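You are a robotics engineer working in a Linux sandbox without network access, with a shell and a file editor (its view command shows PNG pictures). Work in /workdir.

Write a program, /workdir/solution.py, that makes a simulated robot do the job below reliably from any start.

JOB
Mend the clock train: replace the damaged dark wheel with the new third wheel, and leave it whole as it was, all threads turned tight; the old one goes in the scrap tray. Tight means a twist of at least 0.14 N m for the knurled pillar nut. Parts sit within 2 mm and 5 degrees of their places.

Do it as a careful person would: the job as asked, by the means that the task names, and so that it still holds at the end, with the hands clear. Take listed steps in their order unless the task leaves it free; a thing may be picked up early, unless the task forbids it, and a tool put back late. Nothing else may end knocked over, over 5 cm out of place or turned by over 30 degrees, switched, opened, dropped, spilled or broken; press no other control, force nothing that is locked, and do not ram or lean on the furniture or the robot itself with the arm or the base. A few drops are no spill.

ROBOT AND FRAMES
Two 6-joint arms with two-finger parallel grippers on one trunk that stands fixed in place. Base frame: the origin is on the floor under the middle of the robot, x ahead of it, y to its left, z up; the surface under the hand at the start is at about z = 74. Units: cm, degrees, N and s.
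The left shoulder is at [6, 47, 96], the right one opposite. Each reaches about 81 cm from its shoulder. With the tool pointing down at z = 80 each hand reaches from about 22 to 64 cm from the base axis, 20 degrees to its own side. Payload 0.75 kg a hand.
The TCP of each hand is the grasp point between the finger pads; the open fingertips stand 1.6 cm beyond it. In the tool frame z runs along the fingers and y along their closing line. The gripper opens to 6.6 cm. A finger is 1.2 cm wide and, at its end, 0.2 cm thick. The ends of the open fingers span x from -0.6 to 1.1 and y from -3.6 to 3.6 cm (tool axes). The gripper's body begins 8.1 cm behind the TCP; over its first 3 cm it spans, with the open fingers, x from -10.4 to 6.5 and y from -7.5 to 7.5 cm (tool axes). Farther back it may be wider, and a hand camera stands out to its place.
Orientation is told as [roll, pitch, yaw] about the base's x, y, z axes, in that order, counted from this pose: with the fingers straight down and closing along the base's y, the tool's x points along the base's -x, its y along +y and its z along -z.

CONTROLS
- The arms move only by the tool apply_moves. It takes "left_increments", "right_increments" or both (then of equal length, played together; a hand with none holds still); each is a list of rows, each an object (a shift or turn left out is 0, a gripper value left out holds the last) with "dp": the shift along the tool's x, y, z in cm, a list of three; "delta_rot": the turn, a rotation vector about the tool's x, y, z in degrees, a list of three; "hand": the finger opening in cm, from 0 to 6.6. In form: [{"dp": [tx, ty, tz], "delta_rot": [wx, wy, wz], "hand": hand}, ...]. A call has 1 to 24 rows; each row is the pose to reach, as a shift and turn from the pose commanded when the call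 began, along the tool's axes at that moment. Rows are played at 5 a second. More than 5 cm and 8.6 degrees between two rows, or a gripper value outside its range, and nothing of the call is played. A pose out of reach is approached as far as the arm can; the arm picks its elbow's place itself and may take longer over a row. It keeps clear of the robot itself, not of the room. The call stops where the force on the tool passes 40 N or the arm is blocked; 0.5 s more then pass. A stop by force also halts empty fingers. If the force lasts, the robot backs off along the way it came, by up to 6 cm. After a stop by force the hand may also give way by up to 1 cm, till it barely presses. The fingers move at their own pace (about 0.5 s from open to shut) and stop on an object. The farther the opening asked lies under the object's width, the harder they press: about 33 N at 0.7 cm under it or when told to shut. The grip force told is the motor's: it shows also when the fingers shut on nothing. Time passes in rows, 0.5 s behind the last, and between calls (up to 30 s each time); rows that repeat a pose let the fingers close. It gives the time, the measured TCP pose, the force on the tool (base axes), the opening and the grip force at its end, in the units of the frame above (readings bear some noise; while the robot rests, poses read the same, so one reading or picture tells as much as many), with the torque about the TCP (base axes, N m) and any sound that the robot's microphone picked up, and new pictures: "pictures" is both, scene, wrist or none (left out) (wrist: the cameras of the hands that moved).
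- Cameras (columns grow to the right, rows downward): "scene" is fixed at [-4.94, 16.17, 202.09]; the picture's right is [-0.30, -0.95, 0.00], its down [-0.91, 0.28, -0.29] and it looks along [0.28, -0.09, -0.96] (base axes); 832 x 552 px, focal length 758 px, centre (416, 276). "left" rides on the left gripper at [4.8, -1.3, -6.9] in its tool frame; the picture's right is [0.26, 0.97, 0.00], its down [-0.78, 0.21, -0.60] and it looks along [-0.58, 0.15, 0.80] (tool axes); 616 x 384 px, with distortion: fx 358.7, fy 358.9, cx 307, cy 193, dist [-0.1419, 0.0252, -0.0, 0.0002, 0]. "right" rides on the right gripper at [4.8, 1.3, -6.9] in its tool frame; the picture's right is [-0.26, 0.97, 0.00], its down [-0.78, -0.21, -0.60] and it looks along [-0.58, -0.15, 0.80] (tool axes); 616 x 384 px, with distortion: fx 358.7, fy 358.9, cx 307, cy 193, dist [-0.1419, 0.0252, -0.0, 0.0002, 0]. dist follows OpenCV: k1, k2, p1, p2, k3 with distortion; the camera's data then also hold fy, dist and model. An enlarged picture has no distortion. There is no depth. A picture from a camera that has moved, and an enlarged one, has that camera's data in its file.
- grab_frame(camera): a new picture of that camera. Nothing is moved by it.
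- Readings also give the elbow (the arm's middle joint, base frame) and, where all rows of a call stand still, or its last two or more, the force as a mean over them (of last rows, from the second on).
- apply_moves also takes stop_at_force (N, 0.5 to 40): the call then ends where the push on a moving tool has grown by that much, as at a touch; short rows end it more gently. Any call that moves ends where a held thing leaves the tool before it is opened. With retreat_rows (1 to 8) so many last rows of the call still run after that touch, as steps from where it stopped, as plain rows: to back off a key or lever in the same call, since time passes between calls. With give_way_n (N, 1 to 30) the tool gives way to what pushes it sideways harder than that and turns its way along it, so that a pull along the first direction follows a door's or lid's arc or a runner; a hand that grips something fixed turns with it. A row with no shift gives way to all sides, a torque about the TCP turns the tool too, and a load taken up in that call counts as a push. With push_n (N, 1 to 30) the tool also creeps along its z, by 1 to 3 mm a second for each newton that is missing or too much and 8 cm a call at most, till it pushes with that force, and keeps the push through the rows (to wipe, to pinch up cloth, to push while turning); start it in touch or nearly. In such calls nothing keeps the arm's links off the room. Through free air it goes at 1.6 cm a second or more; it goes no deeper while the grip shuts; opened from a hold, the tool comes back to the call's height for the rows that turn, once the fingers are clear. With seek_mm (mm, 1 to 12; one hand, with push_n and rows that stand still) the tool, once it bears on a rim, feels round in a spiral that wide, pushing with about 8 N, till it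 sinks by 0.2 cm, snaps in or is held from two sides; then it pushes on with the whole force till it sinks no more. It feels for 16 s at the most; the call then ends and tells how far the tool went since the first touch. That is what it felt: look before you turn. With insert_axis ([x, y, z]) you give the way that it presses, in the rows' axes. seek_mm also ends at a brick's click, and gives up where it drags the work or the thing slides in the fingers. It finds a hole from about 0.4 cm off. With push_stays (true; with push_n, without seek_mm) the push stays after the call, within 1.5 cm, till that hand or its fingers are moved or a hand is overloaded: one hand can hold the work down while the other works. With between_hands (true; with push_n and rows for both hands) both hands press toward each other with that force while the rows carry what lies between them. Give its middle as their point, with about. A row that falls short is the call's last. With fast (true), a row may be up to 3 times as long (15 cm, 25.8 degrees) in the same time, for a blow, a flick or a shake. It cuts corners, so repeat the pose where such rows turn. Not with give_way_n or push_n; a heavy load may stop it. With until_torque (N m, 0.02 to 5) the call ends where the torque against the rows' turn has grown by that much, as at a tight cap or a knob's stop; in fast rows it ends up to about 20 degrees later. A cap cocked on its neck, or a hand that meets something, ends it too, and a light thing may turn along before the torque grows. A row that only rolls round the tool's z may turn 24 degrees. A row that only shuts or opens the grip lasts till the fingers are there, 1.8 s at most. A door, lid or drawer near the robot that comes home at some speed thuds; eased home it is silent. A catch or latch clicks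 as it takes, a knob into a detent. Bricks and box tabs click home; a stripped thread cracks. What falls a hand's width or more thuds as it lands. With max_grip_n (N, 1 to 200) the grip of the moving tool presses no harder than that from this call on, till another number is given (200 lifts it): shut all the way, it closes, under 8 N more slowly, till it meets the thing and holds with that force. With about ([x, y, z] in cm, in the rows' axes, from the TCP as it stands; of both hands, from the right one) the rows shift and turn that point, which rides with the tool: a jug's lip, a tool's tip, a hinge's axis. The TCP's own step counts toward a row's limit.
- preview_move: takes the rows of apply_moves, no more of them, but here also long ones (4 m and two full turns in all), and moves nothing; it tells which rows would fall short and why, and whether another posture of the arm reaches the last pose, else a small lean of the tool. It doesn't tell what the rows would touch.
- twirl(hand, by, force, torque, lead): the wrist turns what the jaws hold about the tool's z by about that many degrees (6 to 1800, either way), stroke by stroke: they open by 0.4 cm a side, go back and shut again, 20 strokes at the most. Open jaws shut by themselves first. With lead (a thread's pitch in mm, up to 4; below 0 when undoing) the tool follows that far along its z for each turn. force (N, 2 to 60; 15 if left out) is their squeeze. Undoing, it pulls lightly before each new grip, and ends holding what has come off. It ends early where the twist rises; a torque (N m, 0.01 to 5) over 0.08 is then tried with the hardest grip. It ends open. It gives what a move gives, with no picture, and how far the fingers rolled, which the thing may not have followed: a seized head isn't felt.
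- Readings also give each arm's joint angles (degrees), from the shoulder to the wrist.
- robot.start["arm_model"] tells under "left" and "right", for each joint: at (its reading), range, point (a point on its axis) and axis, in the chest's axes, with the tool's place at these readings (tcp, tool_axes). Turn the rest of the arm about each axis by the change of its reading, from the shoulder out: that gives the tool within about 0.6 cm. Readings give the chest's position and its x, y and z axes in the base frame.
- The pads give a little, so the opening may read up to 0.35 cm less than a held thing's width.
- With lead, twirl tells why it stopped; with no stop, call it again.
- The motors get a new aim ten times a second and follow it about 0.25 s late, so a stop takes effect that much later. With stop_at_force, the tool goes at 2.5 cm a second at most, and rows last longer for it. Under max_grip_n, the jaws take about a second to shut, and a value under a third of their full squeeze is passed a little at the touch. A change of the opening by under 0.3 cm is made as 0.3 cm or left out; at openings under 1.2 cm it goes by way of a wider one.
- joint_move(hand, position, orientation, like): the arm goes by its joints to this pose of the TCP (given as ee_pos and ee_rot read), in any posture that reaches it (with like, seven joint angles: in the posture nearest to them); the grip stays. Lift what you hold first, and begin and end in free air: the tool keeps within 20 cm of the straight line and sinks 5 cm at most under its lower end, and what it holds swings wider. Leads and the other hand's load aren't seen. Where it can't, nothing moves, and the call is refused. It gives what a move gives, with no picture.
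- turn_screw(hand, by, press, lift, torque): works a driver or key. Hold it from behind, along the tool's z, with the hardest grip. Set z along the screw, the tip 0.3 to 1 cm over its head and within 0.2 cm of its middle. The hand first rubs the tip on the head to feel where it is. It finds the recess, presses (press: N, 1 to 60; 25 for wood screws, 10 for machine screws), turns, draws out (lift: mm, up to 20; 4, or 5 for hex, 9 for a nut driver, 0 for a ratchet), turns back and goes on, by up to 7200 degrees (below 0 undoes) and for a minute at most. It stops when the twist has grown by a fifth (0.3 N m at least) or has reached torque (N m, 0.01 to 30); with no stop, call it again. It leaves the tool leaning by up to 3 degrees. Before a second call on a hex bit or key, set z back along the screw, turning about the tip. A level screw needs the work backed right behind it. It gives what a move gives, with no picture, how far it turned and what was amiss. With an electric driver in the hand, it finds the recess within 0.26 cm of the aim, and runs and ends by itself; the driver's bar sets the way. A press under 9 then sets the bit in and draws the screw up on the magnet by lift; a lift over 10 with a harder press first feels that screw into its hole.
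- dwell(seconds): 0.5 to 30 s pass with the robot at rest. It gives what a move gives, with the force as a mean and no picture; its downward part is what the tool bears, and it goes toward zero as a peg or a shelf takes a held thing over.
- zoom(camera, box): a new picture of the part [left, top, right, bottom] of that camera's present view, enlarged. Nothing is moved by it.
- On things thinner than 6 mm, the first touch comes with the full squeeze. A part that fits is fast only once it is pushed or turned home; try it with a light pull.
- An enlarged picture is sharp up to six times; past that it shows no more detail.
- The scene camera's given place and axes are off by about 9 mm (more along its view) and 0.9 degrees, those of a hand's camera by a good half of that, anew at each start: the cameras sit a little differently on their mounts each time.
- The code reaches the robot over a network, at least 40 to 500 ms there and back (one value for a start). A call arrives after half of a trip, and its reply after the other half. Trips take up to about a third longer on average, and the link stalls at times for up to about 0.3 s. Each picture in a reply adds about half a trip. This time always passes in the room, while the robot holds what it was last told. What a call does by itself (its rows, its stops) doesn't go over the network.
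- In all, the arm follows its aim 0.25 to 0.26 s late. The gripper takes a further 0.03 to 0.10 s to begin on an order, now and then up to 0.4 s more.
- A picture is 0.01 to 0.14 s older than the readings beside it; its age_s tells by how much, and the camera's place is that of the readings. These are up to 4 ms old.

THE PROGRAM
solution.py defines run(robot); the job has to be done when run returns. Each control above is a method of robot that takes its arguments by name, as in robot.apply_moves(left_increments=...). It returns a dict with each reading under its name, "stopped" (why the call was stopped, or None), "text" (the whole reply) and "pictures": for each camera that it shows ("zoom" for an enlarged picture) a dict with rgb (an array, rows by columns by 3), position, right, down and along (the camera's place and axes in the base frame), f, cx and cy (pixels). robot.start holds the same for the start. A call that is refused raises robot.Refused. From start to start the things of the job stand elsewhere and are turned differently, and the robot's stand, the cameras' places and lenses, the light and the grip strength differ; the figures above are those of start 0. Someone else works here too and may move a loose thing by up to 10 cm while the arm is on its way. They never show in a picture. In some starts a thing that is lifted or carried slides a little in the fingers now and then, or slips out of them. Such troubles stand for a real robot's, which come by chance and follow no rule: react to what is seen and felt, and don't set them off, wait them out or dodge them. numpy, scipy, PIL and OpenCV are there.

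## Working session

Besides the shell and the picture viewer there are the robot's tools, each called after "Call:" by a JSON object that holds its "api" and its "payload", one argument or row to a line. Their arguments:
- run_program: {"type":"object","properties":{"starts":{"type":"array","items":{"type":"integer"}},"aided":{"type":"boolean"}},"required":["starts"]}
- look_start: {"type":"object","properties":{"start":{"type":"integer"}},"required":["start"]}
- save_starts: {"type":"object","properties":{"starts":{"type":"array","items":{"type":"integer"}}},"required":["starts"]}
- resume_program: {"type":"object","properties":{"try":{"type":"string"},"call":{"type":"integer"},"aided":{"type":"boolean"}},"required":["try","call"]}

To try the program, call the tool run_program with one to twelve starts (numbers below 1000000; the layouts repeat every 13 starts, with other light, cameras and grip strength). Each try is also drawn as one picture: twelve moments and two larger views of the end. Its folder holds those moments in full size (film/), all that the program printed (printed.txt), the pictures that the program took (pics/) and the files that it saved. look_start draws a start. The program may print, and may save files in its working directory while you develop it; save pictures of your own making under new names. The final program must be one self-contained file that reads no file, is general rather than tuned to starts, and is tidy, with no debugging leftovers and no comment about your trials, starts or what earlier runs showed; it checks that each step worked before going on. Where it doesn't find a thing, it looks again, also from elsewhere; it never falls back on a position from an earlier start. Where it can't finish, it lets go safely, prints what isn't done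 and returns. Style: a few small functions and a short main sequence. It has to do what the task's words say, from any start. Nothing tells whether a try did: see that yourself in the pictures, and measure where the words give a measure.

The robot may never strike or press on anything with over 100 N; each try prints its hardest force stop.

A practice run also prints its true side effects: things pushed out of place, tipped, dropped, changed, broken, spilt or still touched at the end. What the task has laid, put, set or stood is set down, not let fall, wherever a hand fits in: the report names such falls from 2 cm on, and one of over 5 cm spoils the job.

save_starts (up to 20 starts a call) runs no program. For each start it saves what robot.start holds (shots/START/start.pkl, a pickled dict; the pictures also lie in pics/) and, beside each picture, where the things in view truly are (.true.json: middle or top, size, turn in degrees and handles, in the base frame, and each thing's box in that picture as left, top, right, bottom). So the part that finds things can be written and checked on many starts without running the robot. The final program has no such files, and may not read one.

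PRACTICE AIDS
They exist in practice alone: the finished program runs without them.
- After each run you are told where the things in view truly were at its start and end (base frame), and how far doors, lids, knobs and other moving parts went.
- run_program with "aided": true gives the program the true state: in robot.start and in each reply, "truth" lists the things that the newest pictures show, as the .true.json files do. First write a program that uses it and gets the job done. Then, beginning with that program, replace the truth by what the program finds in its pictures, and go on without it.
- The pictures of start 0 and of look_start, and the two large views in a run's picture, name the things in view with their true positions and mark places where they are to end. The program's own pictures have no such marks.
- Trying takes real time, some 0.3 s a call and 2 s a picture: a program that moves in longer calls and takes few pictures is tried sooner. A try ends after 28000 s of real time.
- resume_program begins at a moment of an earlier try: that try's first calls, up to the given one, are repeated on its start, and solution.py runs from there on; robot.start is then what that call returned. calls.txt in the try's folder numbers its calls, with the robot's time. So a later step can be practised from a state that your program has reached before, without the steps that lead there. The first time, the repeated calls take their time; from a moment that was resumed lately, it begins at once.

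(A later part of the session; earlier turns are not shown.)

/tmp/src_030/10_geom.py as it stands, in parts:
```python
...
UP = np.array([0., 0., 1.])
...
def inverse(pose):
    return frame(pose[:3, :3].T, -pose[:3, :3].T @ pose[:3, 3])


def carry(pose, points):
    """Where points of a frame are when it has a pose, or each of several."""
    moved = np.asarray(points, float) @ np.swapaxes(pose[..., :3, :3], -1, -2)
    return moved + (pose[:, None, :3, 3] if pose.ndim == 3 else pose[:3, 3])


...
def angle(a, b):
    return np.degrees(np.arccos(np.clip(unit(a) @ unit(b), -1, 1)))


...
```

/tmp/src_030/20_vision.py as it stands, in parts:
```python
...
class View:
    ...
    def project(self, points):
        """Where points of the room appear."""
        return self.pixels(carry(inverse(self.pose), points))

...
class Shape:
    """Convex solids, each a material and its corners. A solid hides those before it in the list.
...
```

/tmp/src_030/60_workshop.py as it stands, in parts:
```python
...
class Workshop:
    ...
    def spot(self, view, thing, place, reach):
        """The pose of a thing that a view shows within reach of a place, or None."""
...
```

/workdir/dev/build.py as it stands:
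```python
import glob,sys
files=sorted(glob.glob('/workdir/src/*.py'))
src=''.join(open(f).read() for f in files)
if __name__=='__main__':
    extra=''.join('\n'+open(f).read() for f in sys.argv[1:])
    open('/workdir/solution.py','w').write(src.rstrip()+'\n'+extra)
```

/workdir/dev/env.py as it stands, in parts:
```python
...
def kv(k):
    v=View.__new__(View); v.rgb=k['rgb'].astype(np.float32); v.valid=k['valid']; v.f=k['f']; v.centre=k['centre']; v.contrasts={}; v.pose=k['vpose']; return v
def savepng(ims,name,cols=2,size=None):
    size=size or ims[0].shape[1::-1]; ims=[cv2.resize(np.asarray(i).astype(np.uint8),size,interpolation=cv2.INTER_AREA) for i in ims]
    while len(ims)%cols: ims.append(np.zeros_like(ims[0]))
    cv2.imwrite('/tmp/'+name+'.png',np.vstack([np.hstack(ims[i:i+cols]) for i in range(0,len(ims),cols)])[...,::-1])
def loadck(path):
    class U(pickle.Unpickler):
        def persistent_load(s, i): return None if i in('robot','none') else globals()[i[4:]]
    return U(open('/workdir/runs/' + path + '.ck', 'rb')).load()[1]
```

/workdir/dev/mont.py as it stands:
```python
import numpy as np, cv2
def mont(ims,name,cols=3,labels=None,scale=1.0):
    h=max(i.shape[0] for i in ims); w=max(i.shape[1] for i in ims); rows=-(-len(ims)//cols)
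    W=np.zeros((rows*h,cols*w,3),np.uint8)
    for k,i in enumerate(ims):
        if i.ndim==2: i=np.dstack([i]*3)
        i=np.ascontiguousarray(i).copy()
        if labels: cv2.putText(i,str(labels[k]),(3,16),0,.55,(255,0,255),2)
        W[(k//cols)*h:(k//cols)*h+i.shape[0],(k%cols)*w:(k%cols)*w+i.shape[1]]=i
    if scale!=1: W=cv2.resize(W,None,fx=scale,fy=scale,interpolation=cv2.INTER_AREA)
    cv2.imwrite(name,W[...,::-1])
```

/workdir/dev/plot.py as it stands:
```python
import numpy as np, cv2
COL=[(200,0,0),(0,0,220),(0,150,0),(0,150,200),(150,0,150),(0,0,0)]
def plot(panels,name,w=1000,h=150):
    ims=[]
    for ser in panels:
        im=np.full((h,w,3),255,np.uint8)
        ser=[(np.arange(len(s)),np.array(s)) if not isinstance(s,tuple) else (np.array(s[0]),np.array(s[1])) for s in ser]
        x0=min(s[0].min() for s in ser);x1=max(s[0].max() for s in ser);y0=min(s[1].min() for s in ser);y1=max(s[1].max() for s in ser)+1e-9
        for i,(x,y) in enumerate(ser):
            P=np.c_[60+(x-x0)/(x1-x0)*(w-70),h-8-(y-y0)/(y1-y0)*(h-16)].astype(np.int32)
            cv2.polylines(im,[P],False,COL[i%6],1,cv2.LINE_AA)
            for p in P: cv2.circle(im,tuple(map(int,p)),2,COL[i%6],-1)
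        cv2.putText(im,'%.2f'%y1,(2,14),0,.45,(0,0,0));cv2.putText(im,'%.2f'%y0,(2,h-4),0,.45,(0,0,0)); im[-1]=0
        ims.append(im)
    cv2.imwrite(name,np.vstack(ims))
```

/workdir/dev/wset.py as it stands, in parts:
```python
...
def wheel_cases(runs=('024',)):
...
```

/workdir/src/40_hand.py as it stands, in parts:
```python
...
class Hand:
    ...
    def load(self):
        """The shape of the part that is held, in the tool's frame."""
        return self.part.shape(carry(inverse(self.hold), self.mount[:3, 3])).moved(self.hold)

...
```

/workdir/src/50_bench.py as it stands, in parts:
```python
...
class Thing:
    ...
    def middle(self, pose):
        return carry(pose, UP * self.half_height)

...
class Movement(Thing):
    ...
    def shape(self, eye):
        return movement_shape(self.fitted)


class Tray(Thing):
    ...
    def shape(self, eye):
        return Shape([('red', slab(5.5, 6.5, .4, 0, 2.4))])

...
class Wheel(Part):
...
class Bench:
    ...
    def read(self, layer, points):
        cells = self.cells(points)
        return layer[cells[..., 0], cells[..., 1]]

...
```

View /workdir/runs/032_start44/film.png

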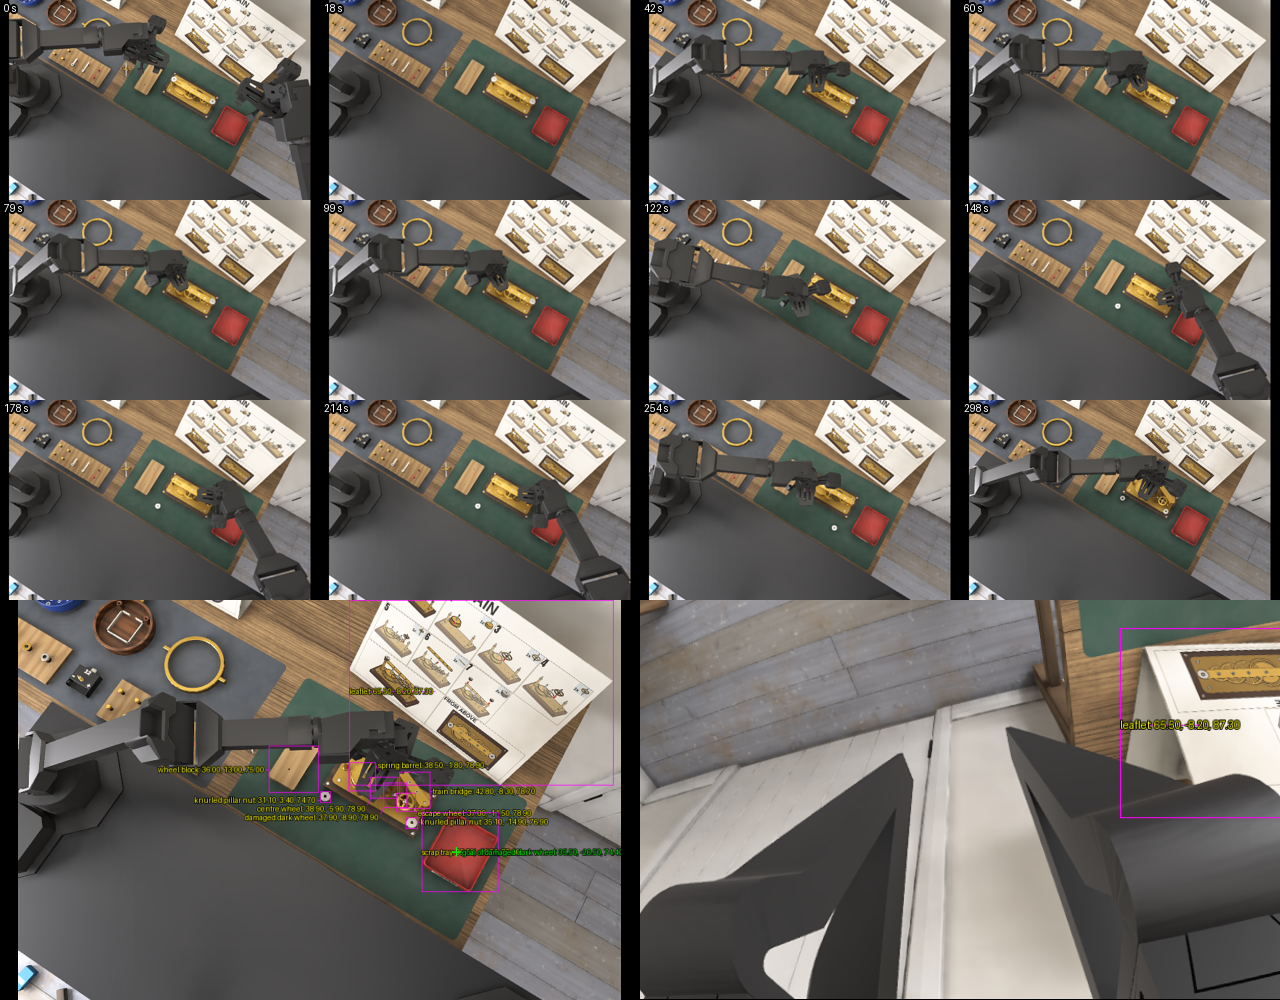

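```bash
cd /workdir && cat dev/t_common.py && cat dev/t11.py && cat dev/env.py && cat dev/sum.py
```

```text
import pickle, time
np.set_printoptions(precision=2, suppress=True, linewidth=200)
class Count:
    def __init__(s, robot, n=0): s.__dict__.update(r=robot, n=n, start=robot.start, Refused=robot.Refused, last=robot.start, truth={})
    def __getattr__(s, k):
        f = getattr(s.r, k)
        def g(**kw):
            s.n += 1; r = f(**kw)
            if 'time' in r: s.last = r
            if 'pictures' in r and r['pictures']: s.truth = r.get('truth', [])
            x = [l for l in r['text'].split('\n') if not l.startswith(('left', 'right', 'chest', 'time'))]
            if 'first touch: ' in r['text']: s.went = eval(r['text'].split('first touch: ')[1].split(']')[0] + ']')
            if x and k not in ('grab_frame', 'zoom'): print('   >>', ' | '.join(x).replace('; the commanded pose is now the measured one', '')[:200])
            return r
        return g
class Pk(pickle.Pickler):
    def persistent_id(s, o):
        if isinstance(o, Count): return 'robot'
        if isinstance(o, (Fit, View)): return 'none'
        if isinstance(o, type) and o.__name__ in globals() and globals()[o.__name__] is o and o.__module__ == Hand.__module__: return 'cls:' + o.__name__
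def checkpoint(robot, name, obj):
    with open(name + '.ck', 'wb') as f: Pk(f).dump((robot.n, obj))
    print('CHECKPOINT', name, 'call', robot.n, 't', robot.last['time'])
def restore(robot, path):
    class U(pickle.Unpickler):
        def persistent_load(s, i): return robot if i == 'robot' else None if i == 'none' else globals()[i[4:]]
    robot.n, obj = U(open('/workdir/runs/' + path + '.ck', 'rb')).load()
    for o in [obj] + obj.hands: o.__dict__.setdefault('gains', np.ones(3))
    return obj
KEEP = [0]
def keep(tag, view, **k):
    KEEP[0] += 1
    pickle.dump(dict(tag=tag, rgb=view.rgb.astype(np.uint8), valid=view.valid, f=view.f, centre=view.centre, vpose=view.pose, **k), open('k%03d_%s.pkl' % (KEEP[0], tag), 'wb'))
    return KEEP[0]
def tr(robot, *names): return [(*t['centre'], t['yaw'], t['tilt']) for t in robot.truth if any(n in t['name'] for n in names) and 'centre' in t]
def trp(h, part):
    T = tr(h.robot, *short(part)); c = part.middle(h.pose @ h.hold); W = h.robot.W if 'W' in h.robot.__dict__ else None
    if not T or W is None: return ''
    t = min(T, key=lambda t: np.linalg.norm(carry(W, t[:3]) - c)); return 'err(tool) %s tilt %s' % (h.pose[:3, :3].T @ (carry(W, t[:3]) - c), t[4])
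def short(p): return {'new': ['third'], 'damaged': ['damaged'], 'escape': ['escape'], 'train': ['bridge']}.get(p.name.split()[0], ['nut'])
def wrapm(owner, name):
    def deco(w):
        f = getattr(owner, name) if not isinstance(owner, dict) else owner[name]
        def g(*a, **k): return w(f, *a, **k)
        if isinstance(owner, dict): owner[name] = g
        else: setattr(owner, name, g)
    return deco
FITS = []
@wrapm(Fit, '__init__')
def _(f, s, *a, **k): f(s, *a, **k); FITS.append(s); del FITS[:-8]
@wrapm(Hand, 'sight')
def _(f, h, view, shape):
    FITS.clear(); before = h.pose; ok = f(h, view, shape); fit = max(FITS, key=lambda e: e.merit)
    n = keep('look', view, side=h.side, pose=h.pose, mount=h.mount, gap=h.gap, hold=h.hold, part=h.part and h.part.name, solids=shape.solids, truth=h.robot.truth)
    print('  sight k%d' % n, h.side[0], 't', h.robot.last['time'], ok, difference(h.pose, before), 'sup %.2f n %d' % (fit.support, fit.count), 'sd', np.sqrt(np.diag(fit.doubt))[:3]); return ok
@wrapm(Hand, 'find_mount')
def _(f, h, views):
    FITS.clear(); before = h.mount; ok = f(h, views); print('  mount', h.side, ok, difference(h.mount, before), 'sup %.2f' % max(e.support for e in FITS)); return ok
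@wrapm(Hand, 'gauge')
def _(f, h, view, *a):
    FITS.clear(); before = h.hold; ok = f(h, view, *a); fit = max(FITS, key=lambda e: e.merit) if FITS else None; P = h.pose @ h.hold
    print('  gauge', ok, difference(h.hold, before), 'at', h.hold[:3, 3], 'sup %.2f n %d' % (fit.support, fit.count) if fit else '', 'tilt %.1f' % angle(P[:3, 2], UP), trp(h, h.part)); return ok
@wrapm(Workshop, 'spot')
def _(f, w, view, thing, place, *a):
    FITS.clear(); t = time.process_time(); pose = f(w, view, thing, place, *a); fit = max(FITS, key=lambda e: e.merit)
    n = keep('spot', view, name=thing.name, place=place, fitpose=fit.pose, others=[s.solids for s in w.others(thing)], truth=w.robot.truth)
    print('  spot k%d' % n, thing.name, pose is not None, thing.middle(fit.pose), 'az %.0f tilt %.0f' % (bearing(fit.pose[:3, 2 if 'wheel' in thing.name else 0]), angle(fit.pose[:3, 2], UP)), 'sup %.2f n %d cpu %.1f' % (fit.support, fit.count, time.process_time() - t)); return pose
def state(h, tag, G=None, P=FINGERTIP):
    print(tag, 't', h.robot.last['time'], carry(h.pose, P) - (0 if G is None else carry(G, P)), 'gap', h.gap, h.squeeze, 'F', h.force, 'T', h.torque)
@wrapm(globals(), 'peck')
def _(f, w, h, seat):
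    r = f(w, h, seat); v = h.picture(); n = keep('peck', v, side=h.side, pose=h.pose, mount=h.mount, gap=h.gap, hold=h.hold, part=h.part.name, seat=seat, truth=h.robot.truth)
    print(' PECK k%d' % n, 'aim', carry(inverse(h.part.seat), seat[:3, 3]), 'is', carry(inverse(h.part.seat), (h.pose @ h.hold)[:3, 3]), 'rise %.2f' % r, trp(h, h.part)); return r
@wrapm(Hand, 'settle')
def _(f, h, goal, point=FINGERTIP, *a, **k):
    t = h.robot.last['time']; r = f(h, goal, point, *a, **k); print('  settle', r, carry(h.pose, point) - carry(goal, point), difference(h.pose, goal)[3:], 'dt %.1f' % (h.robot.last['time'] - t)); return r
@wrapm(Wrench, 'stroke')
def _(f, s, *a, **k):
    h = s.hand; off = s.offset()
    try: return f(s, *a, **k)
    finally: print('   stroke t', h.robot.last['time'], 'undone %.2f J3 %.0f' % (s.nut.undone, h.joints[2]), off, s.offset(), 'F', h.force, 'Tz', h.torque[2], h.gap, h.squeeze, getattr(h, 'felt', ''))
@wrapm(Wrench, 'comes_off')
def _(f, s):
    b = s.hand.pose; log = []; line = s.hand.line
    def spy(*a, **k): line(*a, **k); log.append('%.2f/%.0fN' % (carry(s.hand.pose - b, FINGERTIP)[2], s.hand.force[2]))
    s.hand.line = spy
    try: r = f(s)
    finally: del s.hand.line
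    print('   pull', r, log); return r
@wrapm(Wrench, 'start_over')
def _(f, s): print('   START OVER', s.offset(), s.hand.gap); f(s)
@wrapm(Wrench, 'tighten')
def _(f, s, twist):
    near = lambda: (s.hand.picture(), min(tr(s.hand.robot, 'nut') or [(0, 0)], key=lambda t: np.linalg.norm(t[:2] - s.nut.seat[:2, 3])))[1]
    b = near(); r = f(s, twist); print('   tighten', r, '%.2f' % twist, 'T', s.hand.torque, 'axial %.2f' % (s.hand.torque @ -s.hand.pose[:3, 2]), b, near()); return r
@wrapm(globals(), 'persist')
def _(f, w, step, part):
    print('==', step.__name__, part.name, 't', w.robot.last['time'], time.strftime('%H:%M')); f(w, step, part); checkpoint(w.robot, '%s%d' % (step.__name__, w.parts.index(part)), w)
@wrapm(globals(), 'fetch')
def _(f, w, part):
    h = w.busy if w.busy and w.busy.part is part else f(w, part); checkpoint(w.robot, 'held%d' % w.parts.index(part), w); return h
main = run
def go_on(robot, path, steps):
    w = restore(robot, path)
    for step, i in steps: persist(w, step, w.parts[i])
    w.park()
FITS_ALL = [(fit, i) for i in (5, 3, 2, 1, 0)]
@wrapm(Hand, 'feel')
def _(f, h, point, place):
    b = h.pose; m = (place - carry(b, point)) @ b[:3, 1]; f(h, point, place); h.felt = '%.2f>%.2f' % (m, (place - carry(h.pose, point)) @ b[:3, 1])
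@wrapm(Hand, 'play')
def _(f, h, aims, *a, **k):
    if 'seek_mm' not in k: return f(h, aims, *a, **k)
    out = unit((h.part.seat[:3, 3] - h.chain.shoulder) * [1, 1, 0]); B = np.array([out, np.cross(UP, out), UP])
    where = lambda: B @ (h.pose @ h.hold - h.part.seat)[:3, 3]
    print(' SEEK from', where(), 'F', h.force, 'lag', (h.aim - h.joints)[:3]); t = h.robot.last['time']; h.robot.went = None
    r = f(h, aims, *a, **k); h.robot.grab_frame(camera=h.side)
    print('   touch', where() - B @ h.robot.went if h.robot.went else None, 'end', where(), 'dt %.1f' % (h.robot.last['time'] - t), 'stopped', not r, 'F', h.force, trp(h, h.part)); return r
@wrapm(Hand, 'stay')
def _(f, h):
    p, t = h.pose, h.robot.last['time']; f(h); print('   stay', difference(h.pose, p)[:3], 'dt %.1f' % (h.robot.last['time'] - t), 'F', h.force)

def logged(test):
    def run(robot):
        import traceback, sys
        with open('log.txt', 'w', buffering=1) as f, contextlib.redirect_stdout(f):
            try: test(Count(robot))
            except Exception: traceback.print_exc(file=f); print('CRASH')
        print(*[l[:150] for l in open('log.txt') if l.startswith(('CRASH', 'Stopped', 'Trying', 'LOST'))])
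    return run
@wrapm(globals(), 'list_parts')
def _(f, w):
    b = [t for t in w.robot.start.get('truth', []) if t['name'] == 'train bridge']
    if b: w.robot.W = w.movement.pose @ inverse(spun(b[0]['yaw'], (*b[0]['centre'][:2], 74)))
    return f(w)
@wrapm(globals(), 'resting_pose')
def _(f, w, h, part, grasp, holds, spare):
    t = time.process_time(); p = f(w, h, part, grasp, holds, spare)
    print('  rest', h.side[0], 'spare', spare, None if p is None else part.middle(p), '' if p is None else 'tool tilt %.0f slack %.1f' % (angle((p @ grasp)[:3, 2], -UP), h.chain.slack(p @ grasp)), 'cpu %.1f' % (time.process_time() - t)); return p
PLAYS = []
@wrapm(Hand, 'play')
def _(f, h, aims, *a, **k):
    import sys
    names = []; fr = sys._getframe()
    while fr:
        if fr.f_code.co_name not in ('g', '_', 'play', 'follow'): names.append(fr.f_code.co_name)
        fr = fr.f_back
    rec = dict(side=h.side, t=h.robot.last['time'], aim0=h.aim, q0=h.joints, aims=np.array(aims), lag=h.lag.copy(), p0=h.pose, F0=h.force, part=h.part and h.part.name, gap=a[0] if a else k.get('gap'), opts=list(k), who=names[:3], hold=h.hold)
    try: return f(h, aims, *a, **k)
    finally:
        rec.update(aim1=h.aim, q1=h.joints, p1=h.pose, F1=h.force, T1=h.torque, stopped=h.reply.get('stopped'), t1=h.robot.last['time'])
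        with open('plays.pkl', 'ab') as out: pickle.dump(rec, out)
run = logged(main)
import sys,pickle,json,glob,time
sys.path.insert(0,'/workdir/dev')
import build
exec(compile(build.src,'sol','exec'))
from mont import mont
from plot import plot
np.set_printoptions(precision=2,suppress=True,linewidth=200)
def draw(fit,k=0,z=1,crop=0):
    view,shape,corners=fit.terms[k]; o,e,s=fit.matches[k]
    im=cv2.resize(view.rgb.astype(np.uint8),None,fx=z,fy=z,interpolation=cv2.INTER_CUBIC); at=o.at(view.pixels(corners(fit.x)))
    m=np.abs(np.sum((at-e)*o.normal,1))
    for p,ss,mm in zip(at,s,m):
        cv2.circle(im,tuple(np.round(((p+.5)*z-.5)*8).astype(int).tolist()),10,(0,255,0) if ss>.5 and mm<1.5 else (255,0,0) if ss>.5 else (0,80,255),-1,cv2.LINE_AA,3)
    if crop and len(at): im=cv2.getRectSubPix(im,(crop,crop),tuple(((at.min(0)+at.max(0))/2*z).tolist()))
    return im
def wire(view,shape,z=1,im=None):
    if im is None: im=cv2.resize(view.rgb.astype(np.uint8),None,fx=z,fy=z,interpolation=cv2.INTER_CUBIC)
    for m,c in shape.solids:
        h=cv2.convexHull((((view.project(c)+.5)*z-.5).clip(-5000,5000)*8).astype(np.int32)); cv2.polylines(im,[h],True,(0,255,255),1,cv2.LINE_AA,3)
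    return im
def rpose(r,h): return frame(Rotation.from_euler('xyz',r[h+'_ee_rot'],degrees=True).as_matrix()@TOOL_DOWN,r[h+'_ee_pos'])
def kview(k,fingers=True):
    v=View.__new__(View); v.rgb=k['rgb'].astype(np.float32); v.valid=k['valid']; v.f=k['f']; v.centre=k['centre']; v.contrasts={}
    v.pose=k['pose']@k['mount'] if 'mount' in k else k['vpose']
    return v.without(fingers_shape(k['gap']).moved(k['pose'])) if fingers and 'mount' in k else v
def shot(s):
    st=pickle.load(open(f'/workdir/shots/{s}/start.pkl','rb')); T=json.load(open(f'/workdir/shots/{s}/pics/000_scene.true.json'))['things']
    b=[t for t in T if t['name']=='train bridge'][0]; return st,T,spun(b['yaw'],b['centre'][:2]+[74])
def K(run,n): return pickle.load(open(glob.glob(f'/workdir/runs/{run}/k{n:03d}_*.pkl')[0],'rb'))
def kv(k):
    v=View.__new__(View); v.rgb=k['rgb'].astype(np.float32); v.valid=k['valid']; v.f=k['f']; v.centre=k['centre']; v.contrasts={}; v.pose=k['vpose']; return v
def savepng(ims,name,cols=2,size=None):
    size=size or ims[0].shape[1::-1]; ims=[cv2.resize(np.asarray(i).astype(np.uint8),size,interpolation=cv2.INTER_AREA) for i in ims]
    while len(ims)%cols: ims.append(np.zeros_like(ims[0]))
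    cv2.imwrite('/tmp/'+name+'.png',np.vstack([np.hstack(ims[i:i+cols]) for i in range(0,len(ims),cols)])[...,::-1])
def loadck(path):
    class U(pickle.Unpickler):
        def persistent_load(s, i): return None if i in('robot','none') else globals()[i[4:]]
    return U(open('/workdir/runs/' + path + '.ck', 'rb')).load()[1]
"""Short summary of a batch: python3 dev/sum.py RUN"""
import sys,glob,re
for d in sorted(glob.glob(f'/workdir/runs/{int(sys.argv[1]):03d}_start*')):
    out=[]; L=open(d+'/log.txt').read().split('\n')
    for l in L:
        if l.startswith('== '): w=l.split(); out.append(f'\n  [{w[1][:4]} {w[2]} {float(w[-2]):.0f} {w[-1]}]' if w[2]=='first' and 'take' in w[1] or w[2]=='new' else f'[{w[1][:4]} {w[2]} {float(w[-2]):.0f}]')
        elif 'PECK' in l: out.append('p'+re.search(r'rise (\S+)',l)[1])
        elif l.startswith('   touch'): out.append('seek'+re.sub(r'\s+',' ',l.split('end ')[1].split(' stopped')[0]))
        elif 'gauge False' in l: out.append('g!')
        elif 'sight' in l and 'False' in l: out.append('s!')
        elif 'spot' in l and 'False' in l: out.append('o!')
        elif 'tighten' in l: out.append('T' if 'True' in l else 'T!')
        elif l.startswith('   pull'): out.append('off' if 'True' in l else 'held')
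        elif 'heard' in l: out.append('<'+l.split('heard: ')[1].split('|')[0].strip()+'>')
        elif l.startswith(('Trying','Stopped','CRASH')): out.append('**'+l[:110]+'**')
    print(d.split('/')[-1],*out)
```

```bash
cd /workdir; for d in runs/0{24,28,30,31}_start*; do if grep -q "slipped out\|left the tool" $d/log.txt 2>/dev/null; then echo "$d: $(grep -c 'left the tool' $d/log.txt) $(grep -h 'Trying\|Stopped' $d/log.txt | cut -c1-75 | tr '\n' '|')"; fi; done; cat dev/drop.py | head -40; ls runs/031_start54 | head -20
```

```text
runs/024_start23: 1 Stopped: there is no place to lay the new wheel. Not done: fit the new whee|
runs/028_start20: 1 Trying again: the train bridge slipped out of the fingers.|
runs/028_start22: 2 Trying again: the first pillar nut is not between the fingers.|Trying again: the first pillar nut is not between the fingers.|Trying again: the first pillar nut is not between the fingers.|Stopped: the first pillar nut keeps slipping away. Not done: fit the first |
runs/030_start31: 1 Trying again: the train bridge slipped out of the fingers.|Stopped: the train bridge could not be picked up. Not done: take out the tr|
runs/030_start35: 2 Stopped: the first pillar nut is out of reach. Not done: fit the first pill|
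runs/030_start38: 1 Trying again: the train bridge slipped out of the fingers.|
runs/030_start39: 1 Trying again: the train bridge slipped out of the fingers.|
runs/030_start41: 1 Trying again: the first pillar nut slipped out of the fingers.|Trying again: the first pillar nut is not between the fingers.|Stopped: the first pillar nut could not be picked up. Not done: fit the fir|
runs/030_start42: 2 Trying again: the first pillar nut slipped out of the fingers.|Trying again: the first pillar nut is not between the fingers.|Trying again: the first pillar nut is not between the fingers.|Stopped: the first pillar nut keeps slipping away. Not done: take out the f|
runs/031_start43: 1 Trying again: the second pillar nut slipped out of the fingers.|Stopped: the second pillar nut could not be picked up. Not done: take out t|
runs/031_start47: 1 Trying again: the train bridge slipped out of the fingers.|Stopped: the new wheel could not be picked up. Not done: fit the new wheel,|
runs/031_start54: 1 Trying again: the train bridge slipped out of the fingers.|Stopped: the train bridge cannot be taken from where it is. Not done: take |
runs/031_start55: 2 Trying again: the train bridge slipped out of the fingers.|Trying again: the train bridge slipped out of the fingers.|
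"""Planning only: a part dropped anywhere on the mat -> is there a way to a fitting hold? python3 dev/drop.py index rest n"""
exec(open('/workdir/dev/env.py').read())
idx,rest,n=map(int,sys.argv[1:4]); rng=np.random.default_rng(1); tot=[]
for s in (14,15,18,20,21,23,24,29):
    w=loadck(f'028_start{s}/scrap4'); part=w.parts[idx]; res=[]
    for h in w.hands: h.part=None
    relief=w.relief(part); free=w.bench.places[::4,::4][relief.room[::4,::4]>1]
    free=free[np.linalg.norm(free-w.movement.pose[:2,3],axis=1)<24]
    while len(res)<n:
        place=np.r_[free[rng.integers(len(free))],TABLE]; sp=spun(rng.uniform(0,360),place)
        if w.bench.read(relief.room,carry(sp,part.footprint)).min()<=0: continue
        part.pose=start=sp@part.rests[rest]; holds=fitting_holds(w,part); t=time.time(); moves=0
        try:
            while moves<5:
                if any(o for spare in SPARES[1:] for o in grasps(w.relief(part,spare),part,part.pose,holds,part.spins)): break
                plan=first_move(w,part,all_holds(w,part),holds); hand,grasp=plan[:2]
                hand.part,hand.hold=part,inverse(grasp)
                try: pose,_=last_move(w,hand,holds)
                finally: hand.part=None
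                part.pose=pose if pose[2,2]>.4 or idx==3 and grasp[2,2]<.15 else spun(bearing(pose[:3,2]),(*part.middle(pose)[:2],74))@part.rests[0]; moves+=1
        except Failed: moves=9
        res.append(moves)
        if moves>=5 and len(sys.argv)>4: print('   ',s,moves,place[:2],'az %.0f'%bearing(start[:3,2]),'%.1fs'%(time.time()-t))
    print(s,res); tot+=res
print(np.bincount(tot))
calls.txt
film
film.png
k001_spot.pkl
k002_spot.pkl
k003_look.pkl
k004_look.pkl
k005_spot.pkl
k006_look.pkl
k007_look.pkl
k008_look.pkl
k009_look.pkl
k010_look.pkl
k011_spot.pkl
k012_look.pkl
k013_look.pkl
k014_look.pkl
k015_look.pkl
k016_spot.pkl
k017_look.pkl
```

```bash
cd /workdir && python3 - <<'E'
exec(open('dev/env.py').read())
import re
def plays(d):
    out=[]
    with open(d+'/plays.pkl','rb') as f:
        while True:
            try: out.append(pickle.load(f))
            except EOFError: return out
for d in sorted(glob.glob('runs/03[012]_start*')):
    P=plays(d); 
    ck=sorted(glob.glob(d+'/*.ck'))
    w=loadck(ck[0][5:-3]) if ck else loadck('031_start44/take_out1')
    Mi=inverse(w.movement.pose)
    t0=None
    for i,p in enumerate(P):
        if p['part'] and (i==0 or not P[i-1]['part']): t0=p['t']
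        if p['stopped'] and 'left' in str(p['stopped']) and p['part']:
            print(d[5:],p['part'],'t %.0f since %.1f-%.1f'%(p['t1'],p['t']-t0,p['t1']-t0),p['who'],'from',carry(Mi,(p['p0']@p['hold'])[:3,3]),'at',carry(Mi,(p['p1']@p['hold'])[:3,3]))
E
```

```text
(no output)
```

```bash
cd /workdir && cat > dev/slips.py <<'E'
exec(open('/workdir/dev/env.py').read())
def plays(d):
    out=[]
    with open(d+'/plays.pkl','rb') as f:
        while True:
            try: out.append(pickle.load(f))
            except EOFError: return out
for d in sorted(glob.glob('/workdir/runs/%s_start*'%sys.argv[1])):
    P=plays(d); ck=sorted(glob.glob(d+'/*.ck'))
    if not ck or 'slipped out' not in open(d+'/log.txt').read(): continue
    w=loadck(ck[0][14:-3]); Mi=inverse(w.movement.pose); t0=None
    L=[l for l in open(d+'/log.txt')]
    for i,p in enumerate(P):
        if p['part'] and (i==0 or not P[i-1]['part']): t0=p['t']
        if p['part'] and i+1<len(P) and 'back_off' in P[i+1]['who'] :
            print(d[14:],p['part'],'t %.0f since %.1f-%.1f'%(p['t1'],p['t']-t0,p['t1']-t0),p['who'],'from',carry(Mi,(p['p0']@p['hold'])[:3,3]),'at',carry(Mi,(p['p1']@p['hold'])[:3,3]))
    for i,l in enumerate(L):
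        if l.startswith('Trying'): print('    ',[re for re in [x.strip()[:100] for x in L[i:i+12] if 'spot' in x][:2]])
E
python3 dev/slips.py '03[01]'
```

```text
030_start31 train bridge t 241 since 1.7-3.9 ['line', 'lift', 'take'] from [ 0.01 -0.07  8.73] at [ 0.04 -0.24 11.65]
     ['spot k17 train bridge False [31.46 -7.18 74.2 ] az -94 tilt 0 sup 0.76 n 253 cpu 0.5', 'spot k18 train bridge False [31.35 -8.51 74.29] az 86 tilt 0 sup 0.57 n 190 cpu 0.5']
030_start38 train bridge t 248 since 0.0-2.8 ['line', 'take', 'bring'] from [-0.   0.   7.6] at [-0.05 -0.01  8.79]
     ['spot k17 train bridge False [72.14 26.43 74.23] az -180 tilt 0 sup 0.30 n 94 cpu 0.5', 'spot k18 train bridge False [64.51 18.36 74.12] az 75 tilt 0 sup 0.19 n 65 cpu 0.5']
030_start39 train bridge t 572 since 3.3-7.5 ['travel', 'come_over', 'insert'] from [  0.5  -12.26   3.9 ] at [ 0.64 -5.91 12.07]
     ['spot k68 train bridge True [30.42  2.64 73.9 ] az -65 tilt 2 sup 0.84 n 262 cpu 0.5', 'spot k70 train bridge True [30.02  2.95 75.26] az -64 tilt 3 sup 0.74 n 195 cpu 0.4']
030_start41 first pillar nut t 684 since 0.0-3.6 ['travel', 'lay', 'fit'] from [-8.92 -0.21 10.8 ] at [ -2.4  -12.84   4.06]
     ['spot k71 first pillar nut False [25.82  9.17 74.7 ] az 0 tilt 0 sup 0.10 n 5 cpu 0.1', 'spot k72 first pillar nut False [ 68.3  -25.34  74.7 ] az -0 tilt 0 sup 0.28 n 13 cpu 0.1']
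     ['spot k85 first pillar nut False [25.77  9.22 74.69] az 0 tilt 0 sup 0.10 n 5 cpu 0.1', 'spot k86 first pillar nut False [ 68.29 -25.38  74.69] az -0 tilt 0 sup 0.27 n 13 cpu 0.1']
031_start43 second pillar nut t 225 since 0.0-7.4 ['travel', 'lay', 'bring'] from [8.7  0.06 9.49] at [ 12.91 -11.11  11.92]
     ['spot k13 second pillar nut False [18.96  4.75 74.68] az 0 tilt 0 sup 0.36 n 16 cpu 0.1', 'spot k14 second pillar nut False [57.17  8.53 74.63] az 0 tilt 0 sup 0.25 n 11 cpu 0.1']
031_start47 train bridge t 307 since 1.9-4.5 ['line', 'lift', 'take'] from [0.02 0.02 8.62] at [ 0.13 -0.01 11.6 ]
     ['spot k18 train bridge False [ 65.68 -20.3   74.19] az -143 tilt 0 sup 0.22 n 76 cpu 0.5', 'spot k19 train bridge False [ 65.76 -20.3   74.1 ] az -143 tilt 0 sup 0.23 n 76 cpu 0.6']
031_start54 train bridge t 359 since 3.4-7.8 ['travel', 'lay', 'bring'] from [ 0.37  0.01 11.13] at [  7.71 -10.28  13.63]
     ['spot k19 train bridge True [41.75 -9.09 74.15] az -133 tilt 0 sup 0.77 n 214 cpu 0.5']
031_start55 train bridge t 447 since 2.8-5.7 ['travel', 'come_over', 'insert'] from [14.48  9.73  4.44] at [12.67  9.63 12.72]
031_start55 train bridge t 468 since 1.6-3.5 ['line', 'lift', 'take'] from [14.52  9.67  1.47] at [14.6   9.69  4.14]
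     ['spot k49 train bridge True [ 46.64 -28.64  73.63] az -131 tilt 1 sup 0.77 n 251 cpu 0.6', 'spot k51 train bridge True [ 46.87 -27.9   74.45] az -132 tilt 0 sup 0.86 n 197 cpu 0.4']
     ['spot k52 train bridge True [ 46.65 -28.43  73.61] az -131 tilt 1 sup 0.78 n 253 cpu 0.6', 'spot k54 train bridge True [ 46.9  -27.73  74.33] az -131 tilt 1 sup 0.81 n 208 cpu 0.5']
```

```bash
cd /workdir
cat dev/wtest.py; grep -h -A1 "take_out train" runs/03[01]*/log.txt | head -0; for d in runs/031*; do awk '/== take_out train/{f=1} f&&/gauge/{print; exit}' $d/log.txt | cut -c1-150; done; grep -h "  rest" runs/031*/log.txt | awk '{print $NF}' | sort -n | awk '{a[NR]=$1} END{print NR, a[int(NR/2)], a[int(NR*.9)], a[NR]}'
```

```text
exec(open('/workdir/dev/env.py').read()); exec(open('/workdir/dev/wset.py').read())
L0=locate
def locate(*a,**k):
    global LAST; LAST=L0(*a,**k); return LAST
C=wheel_cases(); t=time.time(); good=bad=miss=fp=0; F=[]
for k in C:
    c=None if k['t'] is None else carry(k['W'],k['t']['centre']); d=99 if c is None else np.linalg.norm((c-k['place'])[:2])
    part,v,pose=respot(k); f=LAST; m=part.middle(f.pose if pose is None else pose); tilt=angle(f.pose[:3,2],UP)
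    ok=pose is not None and c is not None and np.linalg.norm((m-c)[:2])<.6 and abs(tilt-k['t']['tilt'])<8
    tag='ok' if ok else 'WRONG' if pose is not None else 'miss' if d<3 else 'none'
    F.append((tag,f.support,f.count))
    if tag in('WRONG','miss') or ok and f.support<.6 or tag=='none' and f.support>.4: print(tag,k['file'][9:-9],k['name'][:3],'H' if k['hand'] else 'S','d %.1f'%d,'err',None if c is None else m-c,'tilt %.0f'%tilt,k['t'] and k['t']['tilt'],'sup %.2f n %d'%(f.support,f.count))
for tag in ('ok','WRONG','miss','none'):
    a=np.array([f[1:] for f in F if f[0]==tag]); print(tag,len(a),*(np.percentile(a,[0,10,50,100],axis=0).T if len(a) else ''))
print('%.0f s'%(time.time()-t))
  gauge True [ 0.04 -0.   -0.06  0.13  1.    0.19] at [ 0.23 -0.    1.04] sup 0.98 n 73 tilt 1.3 err(tool) [-0.06 -0.06 -0.03] tilt 1
  gauge True [ 0.02  0.01 -0.09  0.13  7.02  0.24] at [0.18 0.01 1.33] sup 0.83 n 56 tilt 7.4 err(tool) [-0.06 -0.07 -0.01] tilt 7
  gauge True [ 0.13 -0.   -0.11  0.1   1.02 -0.09] at [ 0.35 -0.    1.08] sup 1.00 n 61 tilt 1.2 err(tool) [-0.05 -0.06  0.01] tilt 1
  gauge True [ 0.07  0.01 -0.06  0.11 11.13  0.07] at [0.15 0.01 1.19] sup 0.95 n 55 tilt 12.0 err(tool) [-0.05  0.03  0.01] tilt 12
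  gauge True [ 0.05  0.02 -0.07  0.17  0.15  0.12] at [0.2  0.02 1.22] sup 0.83 n 50 tilt 0.4 err(tool) [-0.04  0.05 -0.01] tilt 0
  gauge True [ 0.   -0.01  0.01 -0.38  6.19 -0.58] at [ 0.25 -0.01  1.3 ] sup 0.95 n 81 tilt 6.8 err(tool) [-0.03  0.03 -0.02] tilt 7
  gauge True [ 0.02  0.   -0.06  0.12  1.21  0.1 ] at [0.24 0.   0.98] sup 1.00 n 62 tilt 1.8 err(tool) [-0.05 -0.07  0.05] tilt 1
  gauge True [ 0.04  0.01 -0.03  0.21  1.51  0.2 ] at [0.23 0.01 1.14] sup 0.89 n 59 tilt 1.9 err(tool) [-0.07 -0.01  0.01] tilt 1
  gauge True [ 0.03  0.01 -0.09  0.08  0.91  0.18] at [0.18 0.01 1.31] sup 0.77 n 51 tilt 1.3 err(tool) [-0.02  0.    0.03] tilt 1
  gauge True [ 0.03  0.   -0.18  0.14  7.15 -0.  ] at [0.36 0.   1.39] sup 1.00 n 64 tilt 8.3 err(tool) [0.02 0.08 0.03] tilt 7
  gauge True [ 0.02 -0.01 -0.1   0.18  0.19 -0.01] at [ 0.19 -0.01  1.17] sup 1.00 n 61 tilt 0.3 err(tool) [0.01 0.11 0.  ] tilt 0
198 0.1 0.1 0.2
```

```bash
cd /workdir && cp -r src /tmp/src_031 && cat dev/wset.py && grep -n "spot" runs/031_start47/log.txt | tail -16 | cut -c1-130 && python3 - <<'E'
exec(open('/workdir/dev/env.py').read())
ims=[]
for f in sorted(glob.glob('runs/031_start47/k0[67]*_spot.pkl'))[-8:-2]:
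    k=pickle.load(open(f,'rb')); v=kv(k); c=v.project(k['place']); print(f[-14:],c)
    ims.append(cv2.getRectSubPix(v.rgb,(300,300),tuple(c.clip(150,[v.rgb.shape[1]-150,v.rgb.shape[0]-150]).tolist())))
savepng(ims,'g47',3)
E
```

```text
"""Test set of recorded wheel sightings with truth (exec after env)."""
def wheel_cases(runs=('024',)):
    out=[]
    for d in sorted(sum([glob.glob(f'/workdir/runs/{r}_start*') for r in runs],[])):
        cks=sorted(glob.glob(d+'/*.ck'))
        if not cks: continue
        w=loadck(cks[0][14:-3]); s=int(d.split('start')[1])
        st,T,M=shot(s if s<26 else s%13); W=w.movement.pose@inverse(M)
        for f in sorted(glob.glob(d+'/k*_spot.pkl')):
            k=pickle.load(open(f,'rb'))
            if 'wheel' not in k['name']: continue
            nm={'new':'third','damaged':'damaged','escape':'escape'}[k['name'].split()[0]]
            t=[t for t in k['truth'] if nm in t['name'] and 'centre' in t and (nm!='third' or 'damaged' not in t['name'])]
            k.update(file=f[14:],W=W,t=t[0] if t else None,w=w,hand=k['vpose'][2,3]<150)
            out.append(k)
    return out
GAINS={}
def gains_of(k):
    d='/workdir/runs/'+k['file'].split('/')[0]
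    if d not in GAINS:
        st,_,_=shot(13); p=dict(st['pictures']['scene']); p['rgb']=cv2.imread(sorted(glob.glob(d+'/pics/*scene.png'))[1])[...,::-1]; g={'S':View(p).balance()}
        for f in sorted(glob.glob(d+'/k00*_look.pkl'))[:2]:
            q=pickle.load(open(f,'rb')); g[q['side']]=kv(q).balance()
        GAINS[d]=g
    if not k['hand']: return GAINS[d]['S']
    n=int(k['file'].split('/k')[1][:3]); side=None
    for f in sorted(glob.glob(d+'/k*_look.pkl')):
        if int(f.split('/k')[-1][:3])<n: last=f
    return GAINS[d][pickle.load(open(last,'rb'))['side']]
def respot(k,reach=None):
    w=k['w']; part=[p for p in w.parts if p.name==k['name']][0]; fresh=Wheel(part.name,part.key,w.movement,part.material)
    v=kv(k); v.rgb*=gains_of(k); w.others=lambda t=None:[Shape(s) for s in k['others']]
    FITS=[]; 
    return fresh,v,w.spot(v,fresh,k['place'],reach or (4 if k['hand'] else 3))
149:  spot k52 scrap tray True [ 31.71 -27.07  73.74] az 44 tilt 1 sup 0.81 n 182 cpu 0.1
150:  spot k53 damaged wheel True [ 31.87 -26.93  75.8 ] az 90 tilt 63 sup 0.68 n 103 cpu 0.6
155:  spot k55 new wheel True [ 33.49 -17.75  75.83] az 162 tilt 61 sup 0.78 n 140 cpu 0.6
162:  spot k59 new wheel False [43.46 -6.54 76.99] az 157 tilt 37 sup 0.09 n 16 cpu 0.6
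164:  spot k61 new wheel False [45.01 -2.8  76.16] az 73 tilt 124 sup 0.19 n 28 cpu 0.6
165:  spot k62 new wheel True [45.18 -2.28 75.81] az 83 tilt 61 sup 0.89 n 121 cpu 0.6
168:  spot k64 new wheel False [45.47 -2.26 76.54] az 93 tilt 49 sup 0.17 n 38 cpu 0.6
169:  spot k65 new wheel True [45.19 -2.28 75.76] az 83 tilt 61 sup 0.88 n 119 cpu 0.6
172:  spot k67 new wheel False [45.51 -2.43 76.42] az 92 tilt 45 sup 0.16 n 35 cpu 0.6
173:  spot k68 new wheel True [45.19 -2.28 75.78] az 83 tilt 61 sup 0.87 n 118 cpu 0.6
176:  spot k70 new wheel False [45.46 -1.88 75.59] az -40 tilt 57 sup 0.19 n 28 cpu 0.6
177:  spot k71 new wheel True [45.03 -2.28 76.3 ] az 83 tilt 61 sup 0.87 n 117 cpu 0.6
180:  spot k73 new wheel False [45.36 -1.55 75.83] az -40 tilt 59 sup 0.15 n 22 cpu 0.6
181:  spot k74 new wheel True [45.01 -2.28 76.35] az 83 tilt 61 sup 0.91 n 123 cpu 0.5
184:  spot k76 new wheel False [46.92 -1.69 75.92] az 132 tilt 58 sup 0.14 n 27 cpu 0.6
185:  spot k77 new wheel True [45.02 -2.28 76.31] az 83 tilt 61 sup 0.87 n 117 cpu 0.6
/k067_spot.pkl [368.71  66.92]
/k068_spot.pkl [417.84 277.73]
/k070_spot.pkl [365.98  63.64]
/k071_spot.pkl [417.84 277.73]
/k073_spot.pkl [368.9   65.64]
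/k074_spot.pkl [417.84 277.73]
```

View /tmp/g47.png

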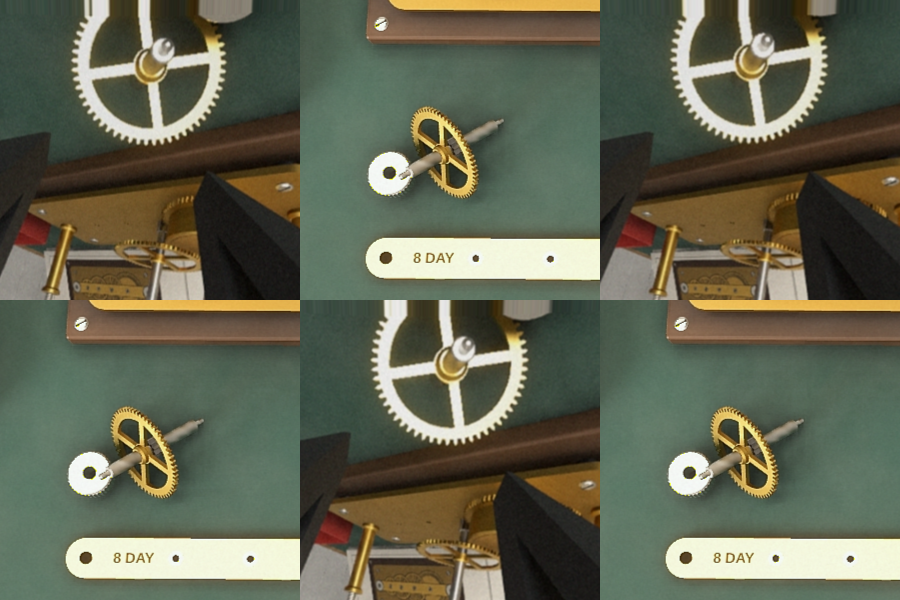

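```bash
cd /workdir && cat > dev/wtest2.py <<'E'
"""python3 dev/wtest2.py MATERIAL RUNS..: respot all recorded brass wheel sightings"""
exec(open('/workdir/dev/env.py').read()); exec(open('/workdir/dev/wset.py').read())
L0=locate
def locate(*a,**k):
    global LAST; LAST=L0(*a,**k); return LAST
F=[]
for k in wheel_cases(sys.argv[2:]):
    if 'damaged' in k['name']: continue
    c=None if k['t'] is None else carry(k['W'],k['t']['centre']); d=99 if c is None else np.linalg.norm((c-k['place'])[:2])
    w=k['w']; p=[p for p in w.parts if p.name==k['name']][0]; part=Wheel(p.name,p.key,w.movement,sys.argv[1]); w.others=lambda t=None:[Shape(s) for s in k['others']]
    pose=w.spot(kv(k),part,k['place'],4 if k['hand'] else 3); f=LAST; m=part.middle(f.pose if pose is None else pose); tilt=angle(f.pose[:3,2],UP)
    ok=pose is not None and c is not None and np.linalg.norm((m-c)[:2])<.6 and abs(tilt-k['t']['tilt'])<8
    tag='ok' if ok else 'WRONG' if pose is not None else 'miss' if d<3 else 'none'
    F.append((tag,f.support,f.count))
    if tag in('WRONG','miss') or ok and f.support<.56 or tag=='none' and f.support>.4: print(tag,k['file'][:-9],k['name'][:3],'H' if k['hand'] else 'S','d %.1f'%d,'err',None if c is None else m-c,'tilt %.0f'%tilt,k['t'] and k['t']['tilt'],'sup %.2f n %d'%(f.support,f.count))
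for tag in ('ok','WRONG','miss','none'):
    a=np.array([f[1:] for f in F if f[0]==tag]); print(tag,len(a),*(np.percentile(a,[0,10,50,100],axis=0).T if len(a) else ''))
E
(python3 dev/wtest2.py brass 030 031 > /tmp/a.txt 2>&1 &  python3 dev/wtest2.py bright 030 031 > /tmp/b.txt 2>&1; wait); cat /tmp/a.txt; echo; cat /tmp/b.txt
```

```text
none 031_start41/k039 new H d 3.6 err [-0.15 -0.22 -0.05] tilt 60 59 sup 0.86 n 24
miss 031_start47/k064 new H d 0.2 err [-1.97  2.77 -0.01] tilt 126 59 sup 0.35 n 21
miss 031_start47/k067 new H d 0.2 err [ 0.07  0.84 -0.04] tilt 60 59 sup 0.20 n 27
miss 031_start47/k070 new H d 0.2 err [ 0.15  0.72 -0.08] tilt 56 59 sup 0.17 n 26
miss 031_start47/k073 new H d 0.2 err [ 0.11  0.77 -0.08] tilt 58 59 sup 0.17 n 24
miss 031_start47/k076 new H d 0.2 err [1.64 0.78 0.13] tilt 58 59 sup 0.15 n 30
ok 112 [0.57 0.69 0.77 0.93] [ 78.39 100.76 123.57 175.14]
WRONG 0
miss 5 [0.15 0.16 0.17 0.35] [21.2  22.69 26.33 30.37]
none 10 [0.09 0.1  0.18 0.86] [13.15 13.18 23.49 55.12]

none 030_start37/k007 new S d 24.5 err [12.78 21.04 -0.99] tilt 54 28 sup 0.40 n 51
none 031_start41/k039 new H d 3.6 err [-0.15 -0.22 -0.08] tilt 60 59 sup 0.93 n 26
miss 031_start47/k076 new H d 0.2 err [-0.08  1.1   0.38] tilt 46 59 sup 0.34 n 55
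ok 116 [0.57 0.68 0.77 0.92] [ 79.   101.78 123.21 176.11]
WRONG 0
miss 1 [0.34 0.34 0.34 0.34] [55.08 55.08 55.08 55.08]
none 10 [0.09 0.1  0.18 0.93] [13.15 13.18 24.49 51.28]
```

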